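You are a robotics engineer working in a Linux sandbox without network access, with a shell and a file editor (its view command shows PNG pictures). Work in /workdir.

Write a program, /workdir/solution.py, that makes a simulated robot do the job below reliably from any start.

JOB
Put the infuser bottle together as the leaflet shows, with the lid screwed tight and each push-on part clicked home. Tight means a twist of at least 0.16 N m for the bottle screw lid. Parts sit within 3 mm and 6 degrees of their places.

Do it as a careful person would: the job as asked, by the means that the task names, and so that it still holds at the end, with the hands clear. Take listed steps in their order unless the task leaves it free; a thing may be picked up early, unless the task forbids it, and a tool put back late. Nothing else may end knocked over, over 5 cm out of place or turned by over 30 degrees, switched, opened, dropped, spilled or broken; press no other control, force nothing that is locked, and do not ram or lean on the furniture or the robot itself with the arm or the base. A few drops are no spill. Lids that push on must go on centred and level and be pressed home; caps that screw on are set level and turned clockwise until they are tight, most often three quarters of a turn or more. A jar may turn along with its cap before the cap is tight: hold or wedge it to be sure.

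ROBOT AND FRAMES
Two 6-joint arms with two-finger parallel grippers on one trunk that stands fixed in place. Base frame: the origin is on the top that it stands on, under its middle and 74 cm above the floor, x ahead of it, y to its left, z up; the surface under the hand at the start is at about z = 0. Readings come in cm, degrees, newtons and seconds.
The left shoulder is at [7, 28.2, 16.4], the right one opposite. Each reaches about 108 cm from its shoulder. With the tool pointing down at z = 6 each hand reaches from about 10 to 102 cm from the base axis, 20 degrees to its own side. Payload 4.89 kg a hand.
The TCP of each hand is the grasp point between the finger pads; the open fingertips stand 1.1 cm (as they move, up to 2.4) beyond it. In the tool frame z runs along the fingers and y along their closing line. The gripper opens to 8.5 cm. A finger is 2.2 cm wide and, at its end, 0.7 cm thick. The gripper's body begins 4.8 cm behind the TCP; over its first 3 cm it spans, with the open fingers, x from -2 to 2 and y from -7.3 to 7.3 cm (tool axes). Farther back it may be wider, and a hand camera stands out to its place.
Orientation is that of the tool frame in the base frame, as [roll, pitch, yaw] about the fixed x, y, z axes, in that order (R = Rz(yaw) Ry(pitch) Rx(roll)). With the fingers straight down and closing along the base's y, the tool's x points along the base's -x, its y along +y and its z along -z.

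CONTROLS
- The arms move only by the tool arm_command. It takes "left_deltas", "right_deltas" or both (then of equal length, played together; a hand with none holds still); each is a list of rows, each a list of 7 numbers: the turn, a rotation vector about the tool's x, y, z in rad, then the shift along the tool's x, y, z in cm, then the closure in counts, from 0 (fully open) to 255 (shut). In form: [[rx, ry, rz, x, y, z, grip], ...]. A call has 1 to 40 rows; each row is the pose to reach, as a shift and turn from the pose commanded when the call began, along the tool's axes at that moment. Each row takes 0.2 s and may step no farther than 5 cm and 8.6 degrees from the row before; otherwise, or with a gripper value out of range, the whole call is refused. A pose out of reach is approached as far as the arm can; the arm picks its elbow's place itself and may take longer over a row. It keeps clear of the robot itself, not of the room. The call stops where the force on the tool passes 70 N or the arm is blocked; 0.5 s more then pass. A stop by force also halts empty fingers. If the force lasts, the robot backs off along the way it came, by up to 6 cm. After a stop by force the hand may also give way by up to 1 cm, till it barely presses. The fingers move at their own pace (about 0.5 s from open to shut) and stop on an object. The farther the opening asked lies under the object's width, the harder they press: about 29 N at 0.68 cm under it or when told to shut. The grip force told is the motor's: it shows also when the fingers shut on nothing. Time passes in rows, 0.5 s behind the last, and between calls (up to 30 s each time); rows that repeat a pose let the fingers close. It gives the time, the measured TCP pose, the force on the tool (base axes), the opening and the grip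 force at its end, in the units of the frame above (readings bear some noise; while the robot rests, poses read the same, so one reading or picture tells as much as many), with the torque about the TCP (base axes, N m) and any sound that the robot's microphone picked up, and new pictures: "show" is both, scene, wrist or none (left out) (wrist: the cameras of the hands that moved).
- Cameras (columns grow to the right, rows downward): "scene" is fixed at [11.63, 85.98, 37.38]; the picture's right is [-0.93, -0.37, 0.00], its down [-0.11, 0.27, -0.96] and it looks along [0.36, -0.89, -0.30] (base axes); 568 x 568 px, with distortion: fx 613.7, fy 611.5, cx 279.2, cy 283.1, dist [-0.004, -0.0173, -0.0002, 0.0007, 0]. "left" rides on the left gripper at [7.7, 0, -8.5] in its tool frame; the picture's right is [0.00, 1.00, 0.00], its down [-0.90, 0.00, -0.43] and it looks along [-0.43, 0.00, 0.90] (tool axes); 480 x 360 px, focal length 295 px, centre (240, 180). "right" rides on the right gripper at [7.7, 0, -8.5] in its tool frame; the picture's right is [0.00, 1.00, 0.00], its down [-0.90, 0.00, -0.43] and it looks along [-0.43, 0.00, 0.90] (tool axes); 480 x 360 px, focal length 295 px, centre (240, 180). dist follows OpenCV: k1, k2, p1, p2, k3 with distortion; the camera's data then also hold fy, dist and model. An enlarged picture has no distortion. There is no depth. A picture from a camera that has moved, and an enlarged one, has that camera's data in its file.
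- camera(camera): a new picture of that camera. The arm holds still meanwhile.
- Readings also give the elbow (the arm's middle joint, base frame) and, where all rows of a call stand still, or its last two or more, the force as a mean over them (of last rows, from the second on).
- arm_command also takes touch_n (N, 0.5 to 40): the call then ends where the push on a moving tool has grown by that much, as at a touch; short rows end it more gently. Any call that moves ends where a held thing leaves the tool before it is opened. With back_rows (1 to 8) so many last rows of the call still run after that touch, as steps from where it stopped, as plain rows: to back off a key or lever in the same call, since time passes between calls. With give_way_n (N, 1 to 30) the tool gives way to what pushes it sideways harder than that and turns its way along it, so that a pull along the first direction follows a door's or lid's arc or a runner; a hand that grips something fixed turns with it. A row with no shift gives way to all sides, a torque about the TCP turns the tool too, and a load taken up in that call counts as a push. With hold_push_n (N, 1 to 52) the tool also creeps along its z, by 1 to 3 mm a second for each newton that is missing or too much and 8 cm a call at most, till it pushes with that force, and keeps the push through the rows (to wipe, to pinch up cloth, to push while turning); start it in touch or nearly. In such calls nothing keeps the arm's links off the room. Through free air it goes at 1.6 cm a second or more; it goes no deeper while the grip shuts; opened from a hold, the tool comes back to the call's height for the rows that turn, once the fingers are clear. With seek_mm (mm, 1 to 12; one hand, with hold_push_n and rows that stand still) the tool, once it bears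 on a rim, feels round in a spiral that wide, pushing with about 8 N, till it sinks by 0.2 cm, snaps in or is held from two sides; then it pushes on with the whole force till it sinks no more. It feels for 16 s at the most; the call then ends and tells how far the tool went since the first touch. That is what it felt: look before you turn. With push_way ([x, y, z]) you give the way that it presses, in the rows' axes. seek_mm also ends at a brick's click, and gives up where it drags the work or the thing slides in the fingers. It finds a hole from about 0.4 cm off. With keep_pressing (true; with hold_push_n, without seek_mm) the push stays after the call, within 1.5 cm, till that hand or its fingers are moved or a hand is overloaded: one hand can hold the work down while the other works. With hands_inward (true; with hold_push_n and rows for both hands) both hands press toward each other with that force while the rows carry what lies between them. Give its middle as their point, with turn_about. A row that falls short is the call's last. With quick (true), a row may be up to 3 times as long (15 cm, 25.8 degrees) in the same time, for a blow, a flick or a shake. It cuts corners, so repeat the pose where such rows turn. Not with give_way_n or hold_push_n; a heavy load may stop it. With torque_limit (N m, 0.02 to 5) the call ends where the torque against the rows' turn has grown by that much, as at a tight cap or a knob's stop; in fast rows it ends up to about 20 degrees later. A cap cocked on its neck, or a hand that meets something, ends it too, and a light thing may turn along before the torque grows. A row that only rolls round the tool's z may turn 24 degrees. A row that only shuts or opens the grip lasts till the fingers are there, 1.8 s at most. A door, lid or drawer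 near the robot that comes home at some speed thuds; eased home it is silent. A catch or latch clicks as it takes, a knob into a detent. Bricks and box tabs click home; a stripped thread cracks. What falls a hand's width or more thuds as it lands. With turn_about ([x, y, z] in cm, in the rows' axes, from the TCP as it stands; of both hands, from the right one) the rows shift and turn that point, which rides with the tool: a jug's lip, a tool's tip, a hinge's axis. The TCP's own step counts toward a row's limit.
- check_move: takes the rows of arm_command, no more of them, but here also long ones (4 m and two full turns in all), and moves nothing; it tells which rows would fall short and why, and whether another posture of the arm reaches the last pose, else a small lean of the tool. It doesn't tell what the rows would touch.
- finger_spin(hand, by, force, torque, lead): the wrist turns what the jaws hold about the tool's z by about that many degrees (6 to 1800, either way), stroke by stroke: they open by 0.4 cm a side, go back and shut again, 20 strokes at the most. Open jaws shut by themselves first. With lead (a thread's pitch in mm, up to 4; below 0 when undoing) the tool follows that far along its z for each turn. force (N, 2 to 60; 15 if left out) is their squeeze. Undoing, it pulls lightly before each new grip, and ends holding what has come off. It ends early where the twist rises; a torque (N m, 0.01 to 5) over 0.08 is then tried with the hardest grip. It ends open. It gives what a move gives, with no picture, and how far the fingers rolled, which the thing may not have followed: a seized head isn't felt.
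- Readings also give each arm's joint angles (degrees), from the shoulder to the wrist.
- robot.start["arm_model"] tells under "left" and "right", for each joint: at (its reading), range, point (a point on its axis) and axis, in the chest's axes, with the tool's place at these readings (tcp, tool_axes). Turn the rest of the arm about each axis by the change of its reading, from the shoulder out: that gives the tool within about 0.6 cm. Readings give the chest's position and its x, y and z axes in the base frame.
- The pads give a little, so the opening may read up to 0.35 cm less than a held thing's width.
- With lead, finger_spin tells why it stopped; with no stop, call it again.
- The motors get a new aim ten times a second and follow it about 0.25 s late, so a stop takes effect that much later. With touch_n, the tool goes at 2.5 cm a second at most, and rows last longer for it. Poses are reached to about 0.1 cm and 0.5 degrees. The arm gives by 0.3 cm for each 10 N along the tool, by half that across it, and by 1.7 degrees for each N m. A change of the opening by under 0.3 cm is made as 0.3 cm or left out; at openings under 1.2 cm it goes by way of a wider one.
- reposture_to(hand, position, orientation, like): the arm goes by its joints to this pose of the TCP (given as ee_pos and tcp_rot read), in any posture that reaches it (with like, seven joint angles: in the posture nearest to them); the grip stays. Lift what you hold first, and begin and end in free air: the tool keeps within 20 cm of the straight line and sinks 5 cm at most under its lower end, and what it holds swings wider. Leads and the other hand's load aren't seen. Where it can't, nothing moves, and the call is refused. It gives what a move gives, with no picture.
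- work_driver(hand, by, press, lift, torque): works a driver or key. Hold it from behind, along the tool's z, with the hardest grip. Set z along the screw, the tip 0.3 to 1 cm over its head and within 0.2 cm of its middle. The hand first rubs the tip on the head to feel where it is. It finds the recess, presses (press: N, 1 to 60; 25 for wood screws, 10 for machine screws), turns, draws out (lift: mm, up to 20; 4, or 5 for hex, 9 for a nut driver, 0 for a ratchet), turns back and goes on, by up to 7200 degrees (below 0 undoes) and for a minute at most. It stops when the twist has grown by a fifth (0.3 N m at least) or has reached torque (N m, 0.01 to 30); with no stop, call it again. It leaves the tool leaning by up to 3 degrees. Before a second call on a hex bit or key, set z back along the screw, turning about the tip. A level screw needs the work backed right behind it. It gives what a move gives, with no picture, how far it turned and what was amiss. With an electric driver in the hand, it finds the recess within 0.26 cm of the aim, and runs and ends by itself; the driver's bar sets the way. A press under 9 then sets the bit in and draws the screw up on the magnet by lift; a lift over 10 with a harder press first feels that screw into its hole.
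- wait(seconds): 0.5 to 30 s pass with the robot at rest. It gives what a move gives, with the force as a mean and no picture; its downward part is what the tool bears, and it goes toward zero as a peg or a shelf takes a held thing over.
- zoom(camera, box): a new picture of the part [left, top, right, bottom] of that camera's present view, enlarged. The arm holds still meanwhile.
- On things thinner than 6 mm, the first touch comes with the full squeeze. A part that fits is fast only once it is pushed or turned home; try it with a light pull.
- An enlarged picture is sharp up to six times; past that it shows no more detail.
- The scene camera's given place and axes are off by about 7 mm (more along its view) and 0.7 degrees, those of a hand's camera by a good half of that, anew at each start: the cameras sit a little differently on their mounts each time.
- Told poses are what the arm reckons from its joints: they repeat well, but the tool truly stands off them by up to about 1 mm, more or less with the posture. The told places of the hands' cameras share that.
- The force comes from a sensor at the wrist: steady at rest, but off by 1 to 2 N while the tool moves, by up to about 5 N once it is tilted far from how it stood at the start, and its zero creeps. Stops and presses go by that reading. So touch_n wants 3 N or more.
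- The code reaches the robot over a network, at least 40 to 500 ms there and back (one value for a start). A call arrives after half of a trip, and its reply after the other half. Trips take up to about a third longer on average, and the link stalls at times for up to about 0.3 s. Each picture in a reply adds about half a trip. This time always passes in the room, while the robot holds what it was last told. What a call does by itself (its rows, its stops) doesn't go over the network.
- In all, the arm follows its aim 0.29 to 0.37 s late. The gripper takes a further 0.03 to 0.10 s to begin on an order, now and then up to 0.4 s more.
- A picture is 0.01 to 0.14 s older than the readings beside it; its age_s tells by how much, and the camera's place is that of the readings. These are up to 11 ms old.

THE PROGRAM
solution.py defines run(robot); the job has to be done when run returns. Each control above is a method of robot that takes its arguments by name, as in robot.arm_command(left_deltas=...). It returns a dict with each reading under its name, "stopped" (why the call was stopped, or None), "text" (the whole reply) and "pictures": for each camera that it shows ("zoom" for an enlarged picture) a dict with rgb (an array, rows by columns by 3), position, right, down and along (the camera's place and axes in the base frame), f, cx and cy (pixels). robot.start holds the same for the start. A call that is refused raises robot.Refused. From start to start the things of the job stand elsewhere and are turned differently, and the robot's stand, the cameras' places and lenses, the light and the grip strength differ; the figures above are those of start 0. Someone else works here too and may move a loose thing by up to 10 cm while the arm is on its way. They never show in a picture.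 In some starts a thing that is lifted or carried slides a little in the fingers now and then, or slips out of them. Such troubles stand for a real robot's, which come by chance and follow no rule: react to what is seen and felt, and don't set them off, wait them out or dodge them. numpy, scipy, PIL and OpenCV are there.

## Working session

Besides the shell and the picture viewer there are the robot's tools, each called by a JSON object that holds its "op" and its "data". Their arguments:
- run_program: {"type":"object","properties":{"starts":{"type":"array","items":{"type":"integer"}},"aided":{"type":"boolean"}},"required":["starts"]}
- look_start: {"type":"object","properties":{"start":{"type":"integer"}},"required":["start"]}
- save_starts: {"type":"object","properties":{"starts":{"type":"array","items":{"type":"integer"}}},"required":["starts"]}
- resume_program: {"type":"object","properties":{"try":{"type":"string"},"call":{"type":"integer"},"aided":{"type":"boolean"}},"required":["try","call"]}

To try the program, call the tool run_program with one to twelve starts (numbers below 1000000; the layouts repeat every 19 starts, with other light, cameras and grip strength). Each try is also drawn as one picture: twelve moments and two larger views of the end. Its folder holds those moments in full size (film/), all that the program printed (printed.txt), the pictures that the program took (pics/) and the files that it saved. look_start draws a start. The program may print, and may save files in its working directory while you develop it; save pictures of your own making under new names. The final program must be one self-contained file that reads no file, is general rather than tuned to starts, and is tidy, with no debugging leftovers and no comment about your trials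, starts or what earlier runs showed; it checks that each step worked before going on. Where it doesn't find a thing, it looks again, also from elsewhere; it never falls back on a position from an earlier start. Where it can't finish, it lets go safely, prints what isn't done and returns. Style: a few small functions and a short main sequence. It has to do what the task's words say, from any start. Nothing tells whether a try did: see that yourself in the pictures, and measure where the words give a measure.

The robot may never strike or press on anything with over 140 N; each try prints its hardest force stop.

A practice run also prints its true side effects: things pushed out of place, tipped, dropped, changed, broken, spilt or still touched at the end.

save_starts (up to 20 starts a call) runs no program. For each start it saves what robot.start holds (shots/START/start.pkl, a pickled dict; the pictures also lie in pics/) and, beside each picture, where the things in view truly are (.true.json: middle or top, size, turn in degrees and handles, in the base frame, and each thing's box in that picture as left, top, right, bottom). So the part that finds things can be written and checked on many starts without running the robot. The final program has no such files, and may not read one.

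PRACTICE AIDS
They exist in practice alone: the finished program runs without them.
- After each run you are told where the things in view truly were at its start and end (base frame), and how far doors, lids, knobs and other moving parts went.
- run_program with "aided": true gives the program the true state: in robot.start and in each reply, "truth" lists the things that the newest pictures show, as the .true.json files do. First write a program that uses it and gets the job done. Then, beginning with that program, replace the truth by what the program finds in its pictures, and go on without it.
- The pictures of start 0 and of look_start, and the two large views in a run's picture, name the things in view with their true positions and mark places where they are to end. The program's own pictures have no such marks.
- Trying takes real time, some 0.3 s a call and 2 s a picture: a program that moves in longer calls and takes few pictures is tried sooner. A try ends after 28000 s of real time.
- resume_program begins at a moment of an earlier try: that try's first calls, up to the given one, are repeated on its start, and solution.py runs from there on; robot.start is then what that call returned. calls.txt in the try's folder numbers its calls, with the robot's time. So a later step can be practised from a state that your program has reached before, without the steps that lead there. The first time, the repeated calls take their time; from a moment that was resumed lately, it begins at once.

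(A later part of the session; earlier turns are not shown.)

```bash
cd /workdir && n=$(grep -n "> approach seal ring" runs/046_start98/log.txt | head -1 | cut -d: -f1); sed -n "$n,\$p" runs/046_start98/log.txt | grep -v "check:\|'grip': 8.5\|cand\|fit locate\|= seen [cs][ap]\|'grip': 4.03\|hold_push_n': 8" | cut -c1-200 | head -75
```

```text
[573 840s]  > approach seal ring
[578 844s]   = plan_grasp seal ring [ 19.02 -23.05   2.  ] tilt 0.2 err [ 0.02 -0.05 -0.  ] true tilt 0 -> ('right', (15, -15, np.float64(0.235)), 'w 4.44')
[584 851s]   fit approach seal ring [108, 109] score 0.64 moved [ 0.    0.04 -0.06] [ 19.02 -23.01   1.94] tilt 0.4 err [ 0.02 -0.01 -0.06] true tilt 0
[584 851s]   fit approach seal ring [108, 109] score 0.64 moved [ 0.    0.04 -0.06] [ 19.02 -23.01   1.94] tilt 0.4 err [ 0.02 -0.01 -0.06] true tilt 0
[584 851s]   fit approach seal ring [109] score 0.66 moved [ 0.  0. -0.] [ 19.02 -23.     1.94] tilt 0.4 err [ 0.02 -0.   -0.06] true tilt 0
[584 851s]   fit approach seal ring [108, 109] score 0.64 moved [-0. -0. -0.] [ 19.02 -23.01   1.94] tilt 0.4 err [ 0.02 -0.01 -0.06] true tilt 0
[584 851s]   fit approach seal ring [108, 109] score 0.64 moved [ 0.  0. -0.] [ 19.02 -23.     1.93] tilt 0.0 err [ 0.02 -0.   -0.07] true tilt 0
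[584 851s]  > pick seal ring right
[588 858s]     r {'touch_n': 4} p [ 18.64 -23.08   4.23] tip 2.21 w 5.57 F [0.8, 0.1, 0.2] Mz 0.01 j6 3.4  
[592 863s]     r {'grip': 0.0, 'gf': 34.6} p [ 18.58 -23.14   4.29] tip 1.86 w 2.04 F [0.4, 0.1, 1.6] Mz -0.01 j6 3.3  
[593 865s]  > put_down seal ring right
[596 871s]    fit check_load seal ring [110] score 0.15 moved [0.02 0.08 0.17] [ 30.27 -40.68   2.93] tilt 0.7 err [-0.03  0.12  0.13] true tilt 1
[596 871s]    fit check_load seal ring [110] score 0.17 moved [0.02 0.07 0.26] [ 30.26 -40.69   3.03] tilt 0.2 err [-0.04  0.11  0.23] true tilt 1
[596 871s]    fit check_load seal ring [110] score 0.18 moved [0.04 0.16 0.05] [ 30.29 -40.6    2.81] tilt 6.1 err [-0.01  0.2   0.01] true tilt 1
[596 871s]   = check_load seal ring [ 30.27 -40.68   2.93] tilt 0.7 err [-0.03  0.12  0.13] true tilt 1 -> 
[600 878s]     r {'touch_n': 4} p [ 30.14 -41.19   3.55] tip 1.12 w 2.04 F [0.2, 0.6, 0.3] Mz 0.02 j6 -89.4 stopped in row 9 (right hand): the force on the tool changed 
[601 880s]     r {'grip': 1.93, 'gf': 4.4} p [ 30.14 -41.18   3.6 ] tip 1.17 w 2.11 F [0.1, 0.6, 1.9] Mz -0.01 j6 -89.4  
[602 881s]     r {'grip': 2.33, 'gf': 2.5} p [ 30.11 -41.2    3.56] tip 1.13 w 2.23 F [-0.1, 0.1, -0.2] Mz 0.01 j6 -89.5  
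[603 883s]     r {'grip': 5.53, 'gf': 0.0} p [ 30.11 -41.2    3.56] tip 1.53 w 5.52 F [-0.5, 0.4, 0.0] Mz 0.03 j6 -89.5  
[606 887s] = mount seal ring [ 30.27 -40.69   1.36] tilt 0.3 err [-0.03  0.11 -1.44] true tilt 1 -> False
[606 887s]  > approach seal ring
[610 892s]   = plan_grasp seal ring [ 30.27 -40.69   1.36] tilt 0.3 err [-0.03  0.11 -1.44] true tilt 1 -> ('right', (15, -15, np.float64(0.235)), 'w 4.44')
[616 913s]   fit approach seal ring [111, 112] score 0.71 moved [-0.02 -0.09 -0.24] [ 30.25 -40.79   1.12] tilt 0.4 err [ 0.05 -0.09 -0.08] true tilt 0
[616 913s]   fit approach seal ring [111, 112] score 0.71 moved [-0.02 -0.09 -0.24] [ 30.25 -40.79   1.12] tilt 0.4 err [ 0.05 -0.09 -0.08] true tilt 0
[616 913s]   fit approach seal ring [112] score 0.68 moved [-0. -0.  0.] [ 30.25 -40.79   1.12] tilt 0.3 err [ 0.05 -0.09 -0.08] true tilt 0
[616 913s]   fit approach seal ring [111, 112] score 0.71 moved [ 0.  0. -0.] [ 30.25 -40.79   1.12] tilt 0.4 err [ 0.05 -0.09 -0.08] true tilt 0
[616 913s]   fit approach seal ring [111, 112] score 0.71 moved [-0. -0.  0.] [ 30.25 -40.79   1.12] tilt 0.0 err [ 0.05 -0.09 -0.08] true tilt 0
[616 913s]  > pick seal ring right
[620 919s]     r {'touch_n': 4} p [ 29.84 -40.93   3.39] tip 1.36 w 5.52 F [-0.1, 0.2, 0.2] Mz 0.01 j6 -35.1  
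[624 925s]     r {'grip': 0.0, 'gf': 35.0} p [ 29.95 -40.84   3.5 ] tip 1.07 w 2.04 F [1.6, 1.2, 4.4] Mz -0.01 j6 -35.3  
[627 929s]  > put_down seal ring right
[630 930s]    fit check_load seal ring [113] score 0.17 moved [-0.   -0.   -0.02] [ 30.23 -40.68   2.76] tilt 0.4 err [ 0.03  0.02 -0.04] true tilt 2
[630 930s]    fit check_load seal ring [113] score 0.16 moved [-0.   -0.   -0.04] [ 30.22 -40.68   2.74] tilt 0.4 err [ 0.02  0.02 -0.06] true tilt 2
[630 930s]    fit check_load seal ring [113] score 0.17 moved [ 0.02  0.   -0.27] [ 30.25 -40.68   2.51] tilt 8.1 err [ 0.05  0.02 -0.29] true tilt 2
[630 930s]   = check_load seal ring [ 30.23 -40.68   2.78] tilt 0.1 err [ 0.03  0.02 -0.02] true tilt 2 -> 
[634 937s]     r {'touch_n': 4} p [ 29.94 -40.74   3.54] tip 1.11 w 2.04 F [0.6, -0.3, 0.9] Mz 0.0 j6 -35.3 stopped in row 12 (right hand): the force on the tool change 
[635 940s]     r {'grip': 1.93, 'gf': 4.1} p [ 29.94 -40.75   3.63] tip 1.20 w 2.16 F [-0.3, 0.5, 3.3] Mz 0.0 j6 -35.3  
[636 941s]     r {'grip': 2.33, 'gf': 1.7} p [ 29.95 -40.75   3.59] tip 1.17 w 2.28 F [0.1, 0.0, 0.8] Mz 0.01 j6 -35.3  
[637 942s]     r {'grip': 5.53, 'gf': 0.0} p [ 29.95 -40.75   3.58] tip 1.56 w 5.57 F [0.3, 0.0, 0.7] Mz 0.0 j6 -35.3  
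[638 944s] = mount seal ring [ 30.26 -40.69   1.16] tilt 0.4 err [ 0.06  0.01 -1.64] true tilt 2 -> False
[638 944s]  > approach seal ring
[642 948s]   = plan_grasp seal ring [ 30.26 -40.69   1.16] tilt 0.4 err [ 0.06  0.01 -1.64] true tilt 2 -> ('right', (15, -15, np.float64(0.235)), 'w 4.44')
[648 966s]   fit approach seal ring [114, 115] score 0.69 moved [-0.02  0.   -0.  ] [ 30.24 -40.69   1.16] tilt 0.8 err [ 0.04  0.01 -0.04] true tilt 0
[648 966s]   fit approach seal ring [114, 115] score 0.69 moved [-0.02  0.   -0.  ] [ 30.24 -40.69   1.16] tilt 0.8 err [ 0.04  0.01 -0.04] true tilt 0
[648 966s]   fit approach seal ring [115] score 0.66 moved [ 0.01  0.   -0.  ] [ 30.24 -40.69   1.15] tilt 0.8 err [ 0.04  0.01 -0.05] true tilt 0
[648 966s]   fit approach seal ring [114, 115] score 0.69 moved [-0. -0.  0.] [ 30.24 -40.69   1.16] tilt 0.9 err [ 0.04  0.01 -0.04] true tilt 0
[648 966s]   fit approach seal ring [114, 115] score 0.69 moved [-0. -0.  0.] [ 30.24 -40.69   1.16] tilt 0.0 err [ 0.04  0.01 -0.04] true tilt 0
[648 966s]  > pick seal ring right
[652 972s]     r {'touch_n': 4} p [ 29.91 -40.77   3.44] tip 1.42 w 5.57 F [0.2, -0.5, 1.0] Mz -0.02 j6 -35.3  
[656 977s]     r {'grip': 0.0, 'gf': 28.4} p [ 29.85 -40.87   3.97] tip 1.55 w 0.0 F [0.7, -0.5, 0.1] Mz -0.03 j6 -35.6 stopped in row 1 (right hand): the force on the tool passed  
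[657 979s]     r {'grip': 5.53, 'gf': 0.1} p [ 29.84 -40.86   3.99] tip 1.96 w 5.52 F [0.6, -0.3, 0.0] Mz -0.02 j6 -35.6  
[658 981s]  ! pick the fingers missed the seal ring
[658 981s] ! mount the fingers missed the seal ring
[658 981s] > recover seal ring
[690 1011s]  > search seal ring
[696 1036s]   = identify seal ring [ 30.13 -40.43   1.22] tilt 0.1 err [ 0.03 -0.03  0.02] true tilt 0 -> True
[702 1050s]   = identify seal ring [ 30.15 -40.4    1.14] tilt 0.1 err [ 0.05 -0.   -0.06] true tilt 0 -> True
[702 1050s]  > approach seal ring
[706 1054s]   = plan_grasp seal ring [ 30.15 -40.4    1.14] tilt 0.1 err [ 0.05 -0.   -0.06] true tilt 0 -> ('right', (15, -15, np.float64(0.235)), 'w 4.44')
[712 1069s]   fit approach seal ring [128, 129] score 0.65 moved [0.02 0.   0.04] [ 30.17 -40.4    1.18] tilt 1.2 err [ 0.07 -0.   -0.02] true tilt 0
[712 1069s]   fit approach seal ring [128, 129] score 0.66 moved [0.02 0.   0.04] [ 30.17 -40.4    1.18] tilt 1.1 err [ 0.07 -0.   -0.02] true tilt 0
[712 1069s]   fit approach seal ring [129] score 0.65 moved [ 0.01  0.   -0.  ] [ 30.18 -40.4    1.18] tilt 1.2 err [ 0.08 -0.   -0.02] true tilt 0
[712 1069s]   fit approach seal ring [128, 129] score 0.65 moved [-0.01 -0.    0.  ] [ 30.17 -40.4    1.18] tilt 1.3 err [ 0.07 -0.   -0.02] true tilt 0
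[712 1069s]   fit approach seal ring [128, 129] score 0.64 moved [-0. -0. -0.] [ 30.17 -40.4    1.18] tilt 0.0 err [ 0.07 -0.   -0.02] true tilt 0
[712 1069s]  > pick seal ring right
[714 1073s]     r {'touch_n': 4} p [ 29.77 -40.54   3.47] tip 1.44 w 5.52 F [1.2, -0.5, 0.5] Mz -0.01 j6 -34.9  
[716 1076s]     r {'grip': 0.0, 'gf': 30.4} p [ 29.95 -40.66   3.64] tip 1.21 w 0.29 F [2.0, -6.3, 8.1] Mz 0.01 j6 -34.5  
[718 1078s]  > put_down seal ring right
[721 1081s]    fit check_load seal ring [130] score 0.07 moved [-0.01 -0.01 -0.02] [ 30.26 -40.8    2.75] tilt 0.4 err [ 1.16 -1.5   0.05] true tilt 1
[721 1081s]    fit check_load seal ring [130] score 0.11 moved [0.18 0.14 0.82] [ 30.46 -40.65   3.59] tilt 0.3 err [ 1.36 -1.35  0.89] true tilt 1
[721 1081s]    fit check_load seal ring [130] score 0.00 moved [0. 0. 0.] [ 30.28 -40.79   2.77] tilt 0.3 err [ 1.18 -1.49  0.07] true tilt 1
[721 1081s]   = check_load seal ring [ 30.28 -40.79   2.77] tilt 0.3 err [ 1.18 -1.49  0.07] true tilt 1 -> 
[725 1088s]     r {'touch_n': 4} p [ 30.13 -41.03   3.67] tip 1.24 w 0.29 F [-0.1, -0.8, 1.3] Mz 0.02 j6 -51.8 stopped in row 12 (right hand): the force on the tool change 
[726 1089s]     r {'grip': 0.2, 'gf': 9.4} p [ 30.13 -41.04   3.68] tip 1.25 w 0.29 F [-0.2, -0.6, 1.2] Mz 0.02 j6 -51.8  
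[727 1090s]     r {'grip': 0.6, 'gf': 0.0} p [ 30.09 -41.06   3.69] tip 1.25 w 0.6 F [0.3, -0.5, 0.5] Mz 0.0 j6 -52.1  
```

```bash
cd /workdir && n=$(grep -n "> approach spout" runs/046_start100/log.txt | head -1 | cut -d: -f1); sed -n "$n,\$p" runs/046_start100/log.txt | grep -v "check:\|'grip': 8.5\|cand\|fit locate\|fit approach\|> search\|> recover\|> approach\|! mount\|= identify" | cut -c1-200 | head -90
```

```text
[840 1371s]   = plan_grasp spout [ 27.03 -35.88   2.39] tilt 0.7 err [-0.07  0.02  0.09] true tilt 0 -> ('left', (315, 0, 2.3), 'w 1.41')
[846 1380s]  > pick spout left
[850 1386s]     l {'touch_n': 4} p [ 27.09 -35.86   6.7 ] tip 4.29 w 2.58 F [-0.6, -0.4, 0.2] Mz 0.02 j6 20.3  
[852 1388s]  ! pick the fingers missed the spout
[896 1462s]   = plan_grasp spout [ 27.06 -35.91   2.3 ] tilt 0.1 err [-0.04 -0.01  0.  ] true tilt 0 -> ('left', (300, 4, 2.3), 'w 1.41')
[902 1489s]  > pick spout left
[906 1495s]     l {'touch_n': 4} p [ 26.97 -35.71   4.77] tip 2.37 w 2.65 F [-0.4, -0.8, 0.7] Mz 0.02 j6 5.7  
[910 1500s]     l {'grip': 0.4, 'gf': 25.6} p [ 26.97 -35.72   4.83] tip 2.38 w 1.43 F [0.2, -1.2, 0.3] Mz 0.0 j6 5.1  
[911 1501s]  > carry_over spout left
[913 1504s]   DROP spout at [ 29.89 -29.79  20.12] row 3 of 12
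[913 1504s]  ! carry_over the spout slipped out of the fingers
[943 1534s]  = seen spout [ 25.19 -37.58   2.15] tilt 47.6 err [-0.11  0.02  0.25] true tilt 105 az -147 true yaw -18.0 true [25.3, -37.6, 1.9]
[972 1616s]   = plan_grasp spout [ 25.24 -37.61   1.93] tilt 104.6 err [-0.06 -0.01  0.03] true tilt 105 az -140 true yaw -18.0 -> ('right', (0, -25, 2.3), 'w 1.44')
[978 1623s]  > pick spout right
[980 1627s]     r {'touch_n': 4} p [ 25.11 -37.75   3.69] tip 1.28 w 2.55 F [0.5, 0.3, 1.1] Mz -0.05 j6 -43.0  
[982 1630s]     r {'grip': 0.93, 'gf': 29.4} p [ 25.09 -37.74   3.69] tip 1.26 w 2.11 F [0.5, 0.6, 0.9] Mz -0.04 j6 -42.8  
[983 1632s]     r {'grip': 2.53, 'gf': 0.0} p [ 25.09 -37.74   3.69] tip 1.28 w 2.55 F [0.4, 0.6, 0.9] Mz -0.04 j6 -42.8  
[986 1636s]  ! pick the fingers missed the spout
[1018 1665s]  = seen spout [ 18.91 -42.64   2.24] tilt 0.1 err [-6.29 -5.04  0.34] true tilt 105 true [25.2, -37.6, 1.9]
[1048 1750s]   = plan_grasp spout [ 25.26 -37.66   1.98] tilt 104.8 err [ 0.06 -0.06  0.08] true tilt 105 az -140 true yaw -18.0 -> ('right', (0, -25, 2.3), 'w 1.44')
[1054 1758s]  > pick spout right
[1058 1764s]     r {'touch_n': 4} p [ 25.13 -37.72   3.66] tip 1.25 w 2.52 F [0.6, 0.2, 0.6] Mz -0.06 j6 -43.1  
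[1062 1769s]     r {'grip': 0.93, 'gf': 29.6} p [ 25.07 -37.68   3.69] tip 1.26 w 2.11 F [0.6, 0.7, 1.7] Mz -0.05 j6 -43.0  
[1063 1771s]     r {'grip': 2.53, 'gf': 0.0} p [ 25.07 -37.68   3.69] tip 1.28 w 2.55 F [0.2, 0.8, 1.1] Mz -0.03 j6 -43.0  
[1066 1774s]  ! pick the fingers missed the spout
[1098 1804s]  = seen spout [ 18.91 -42.53   2.23] tilt 0.1 err [-6.29 -4.93  0.33] true tilt 105 true [25.2, -37.6, 1.9]
[1104 1828s]     r {} p [ 19.8  -45.61  33.02] tip 31.90 w 8.53 F [-0.3, 0.9, 0.4] Mz -0.04 j6 130.7 stopped in row 17 (right hand): the arm was blocked (arm nea 
[1104 1828s]  ! search the right arm was held up: stopped in row 17 (right hand): the arm was blocked (arm near the robot's body); the commanded pose is now the measured one
[1104 1828s] ! recover the right arm was held up: stopped in row 17 (right hand): the arm was blocked (arm near the robot's body); the commanded pose is now the measured one
[1136 1862s]  = seen spout [ 25.14 -37.68   1.9 ] tilt 102.4 err [-0.06 -0.08 -0.  ] true tilt 105 az -142 true yaw -18.0 true [25.2, -37.6, 1.9]
[1165 1941s]   = plan_grasp spout [ 25.2  -37.64   1.91] tilt 104.6 err [-0.   -0.04  0.01] true tilt 105 az -140 true yaw -18.0 -> ('right', (0, -25, 2.3), 'w 1.44')
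[1171 1947s]  > pick spout right
[1173 1951s]     r {'touch_n': 4} p [ 25.2  -37.74   3.76] tip 1.35 w 2.55 F [0.7, 0.6, 1.1] Mz -0.03 j6 -43.4  
[1175 1954s]     r {'grip': 0.93, 'gf': 29.9} p [ 25.08 -37.69   3.76] tip 1.33 w 2.18 F [1.5, 0.5, 1.3] Mz -0.09 j6 -43.1  
[1176 1956s]     r {'grip': 2.53, 'gf': 0.1} p [ 25.08 -37.69   3.76] tip 1.35 w 2.55 F [1.2, 0.4, 0.7] Mz -0.08 j6 -43.1  
[1179 1960s]  ! pick the fingers missed the spout
[1211 1989s]  = seen spout [ 25.12 -37.65   1.99] tilt 101.0 err [-0.08 -0.05  0.09] true tilt 105 az -142 true yaw -18.0 true [25.2, -37.6, 1.9]
[1240 2066s]   = plan_grasp spout [ 25.21 -37.66   2.01] tilt 104.9 err [ 0.01 -0.06  0.11] true tilt 105 az -140 true yaw -18.0 -> ('right', (0, -25, 2.3), 'w 1.44')
[1246 2072s]  > pick spout right
[1250 2078s]     r {'touch_n': 4} p [ 25.08 -37.7    3.64] tip 1.23 w 2.48 F [0.4, 0.6, 0.5] Mz -0.04 j6 -43.0  
[1254 2083s]     r {'grip': 0.93, 'gf': 14.3} p [ 25.09 -37.8    3.67] tip 1.22 w 1.36 F [0.7, -0.5, 0.7] Mz -0.11 j6 -42.8  
[1257 2087s]  > put_down spout right
[1260 2090s]    fit check_load spout [230] score 0.19 moved [0.01 0.1  0.15] [ 29.31 -36.2    3.63] tilt 103.7 err [-0.19 -0.6   0.03] true tilt 90 az -100 true yaw -10.0
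[1260 2090s]    fit check_load spout [230] score 0.26 moved [0.09 0.58 1.11] [ 29.4  -35.72   4.59] tilt 103.6 err [-0.1  -0.12  0.99] true tilt 90 az -100 true yaw -10.0
[1260 2090s]    fit check_load spout [230] score 0.26 moved [0.13 0.69 0.77] [ 29.44 -35.61   4.24] tilt 102.8 err [-0.06 -0.01  0.64] true tilt 90 az -100 true yaw -10.0
[1260 2090s]   = check_load spout [ 29.4  -35.72   4.59] tilt 103.6 err [-0.1  -0.12  0.99] true tilt 90 az -100 true yaw -10.0 -> 
[1264 2095s]     r {'touch_n': 4} p [ 29.18 -36.96   3.56] tip 1.11 w 1.33 F [-0.7, 0.6, 1.7] Mz -0.06 j6 -73.7 stopped in row 4 (right hand): the force on the tool changed 
[1265 2097s]     r {'grip': 1.23, 'gf': 1.7} p [ 29.24 -36.99   3.54] tip 1.09 w 1.33 F [0.7, 1.0, 0.1] Mz -0.06 j6 -74.3  
[1266 2098s]     r {'grip': 1.63, 'gf': 0.0} p [ 29.24 -36.99   3.53] tip 1.08 w 1.6 F [0.2, 1.1, 0.6] Mz -0.05 j6 -74.3  
[1267 2100s]     r {'grip': 2.53, 'gf': 0.1} p [ 29.25 -36.98   3.53] tip 1.12 w 2.52 F [0.3, 1.1, 0.6] Mz -0.05 j6 -74.3  
[1270 2104s] = mount spout [ 29.24 -36.22   2.94] tilt 103.6 err [-0.26 -0.62 -0.66] true tilt 90 az -100 true yaw -10.0 -> False
[1278 2116s]   = plan_grasp spout [ 29.34 -36.33   1.89] tilt 104.7 err [ 0.04 -0.03 -0.01] true tilt 105 az -99 true yaw 22.0 -> ('right', (180, -62, 2.3), 'w 1.44')
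[1284 2127s]  > pick spout right
[1288 2133s]     r {'touch_n': 4} p [ 28.95 -38.97   3.24] tip 0.83 w 2.55 F [-1.7, -1.1, 4.2] Mz -0.17 j6 12.9  
[1292 2138s]     r {'grip': 0.93, 'gf': 17.2} p [ 28.86 -38.97   3.13] tip 0.68 w 1.33 F [-1.1, -0.6, 4.3] Mz -0.13 j6 13.2  
[1296 2142s]  ! pick the right arm was held up: it fell short
[1296 2142s]  > put_down spout right
[1299 2150s]    fit check_load spout [235] score 0.49 moved [-0.01  0.02  0.  ] [ 29.17 -36.26   3.86] tilt 0.3 err [0.07 0.04 0.06] true tilt 1
[1299 2150s]    fit check_load spout [235] score 0.48 moved [-0.02  0.01  0.  ] [ 29.15 -36.27   3.86] tilt 0.4 err [0.05 0.03 0.06] true tilt 1
[1299 2150s]    fit check_load spout [235] score 0.49 moved [0.03 0.02 0.09] [ 29.21 -36.26   3.95] tilt 8.7 err [0.11 0.04 0.15] true tilt 1
[1299 2150s]   = check_load spout [ 29.17 -36.28   3.86] tilt 0.3 err [0.07 0.02 0.06] true tilt 1 -> 
[1303 2157s]     r {'touch_n': 4} p [ 30.94 -35.6    4.54] tip 2.09 w 1.33 F [1.0, -0.9, 2.9] Mz -0.2 j6 163.7 stopped in row 12 (right hand): the force on the tool change 
[1304 2159s]     r {'grip': 1.23, 'gf': 1.4} p [ 30.94 -35.6    4.54] tip 2.09 w 1.33 F [1.1, -0.5, 2.2] Mz -0.17 j6 163.9  
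[1305 2160s]     r {'grip': 1.63, 'gf': 0.0} p [ 30.94 -35.6    4.53] tip 2.08 w 1.63 F [1.0, -0.7, 2.1] Mz -0.17 j6 163.9  
[1306 2162s]     r {'grip': 2.53, 'gf': 0.1} p [ 30.94 -35.6    4.53] tip 2.12 w 2.52 F [1.1, -0.6, 2.1] Mz -0.17 j6 163.9  
[1354 2239s] RESULT FAIL spout 520 calls the spout could not be fitted
[1356 2244s] END cpu 284
```

```bash
cd /workdir; ls; wc -l src/*.py
```

```text
dev
pics
runs
shots
solution.py
src
start0
tmp
  176 src/1_kit.py
  219 src/2_sight.py
  124 src/3_find.py
  185 src/4_arm.py
  124 src/5_bench.py
  740 src/6_steps.py
 1568 total
```

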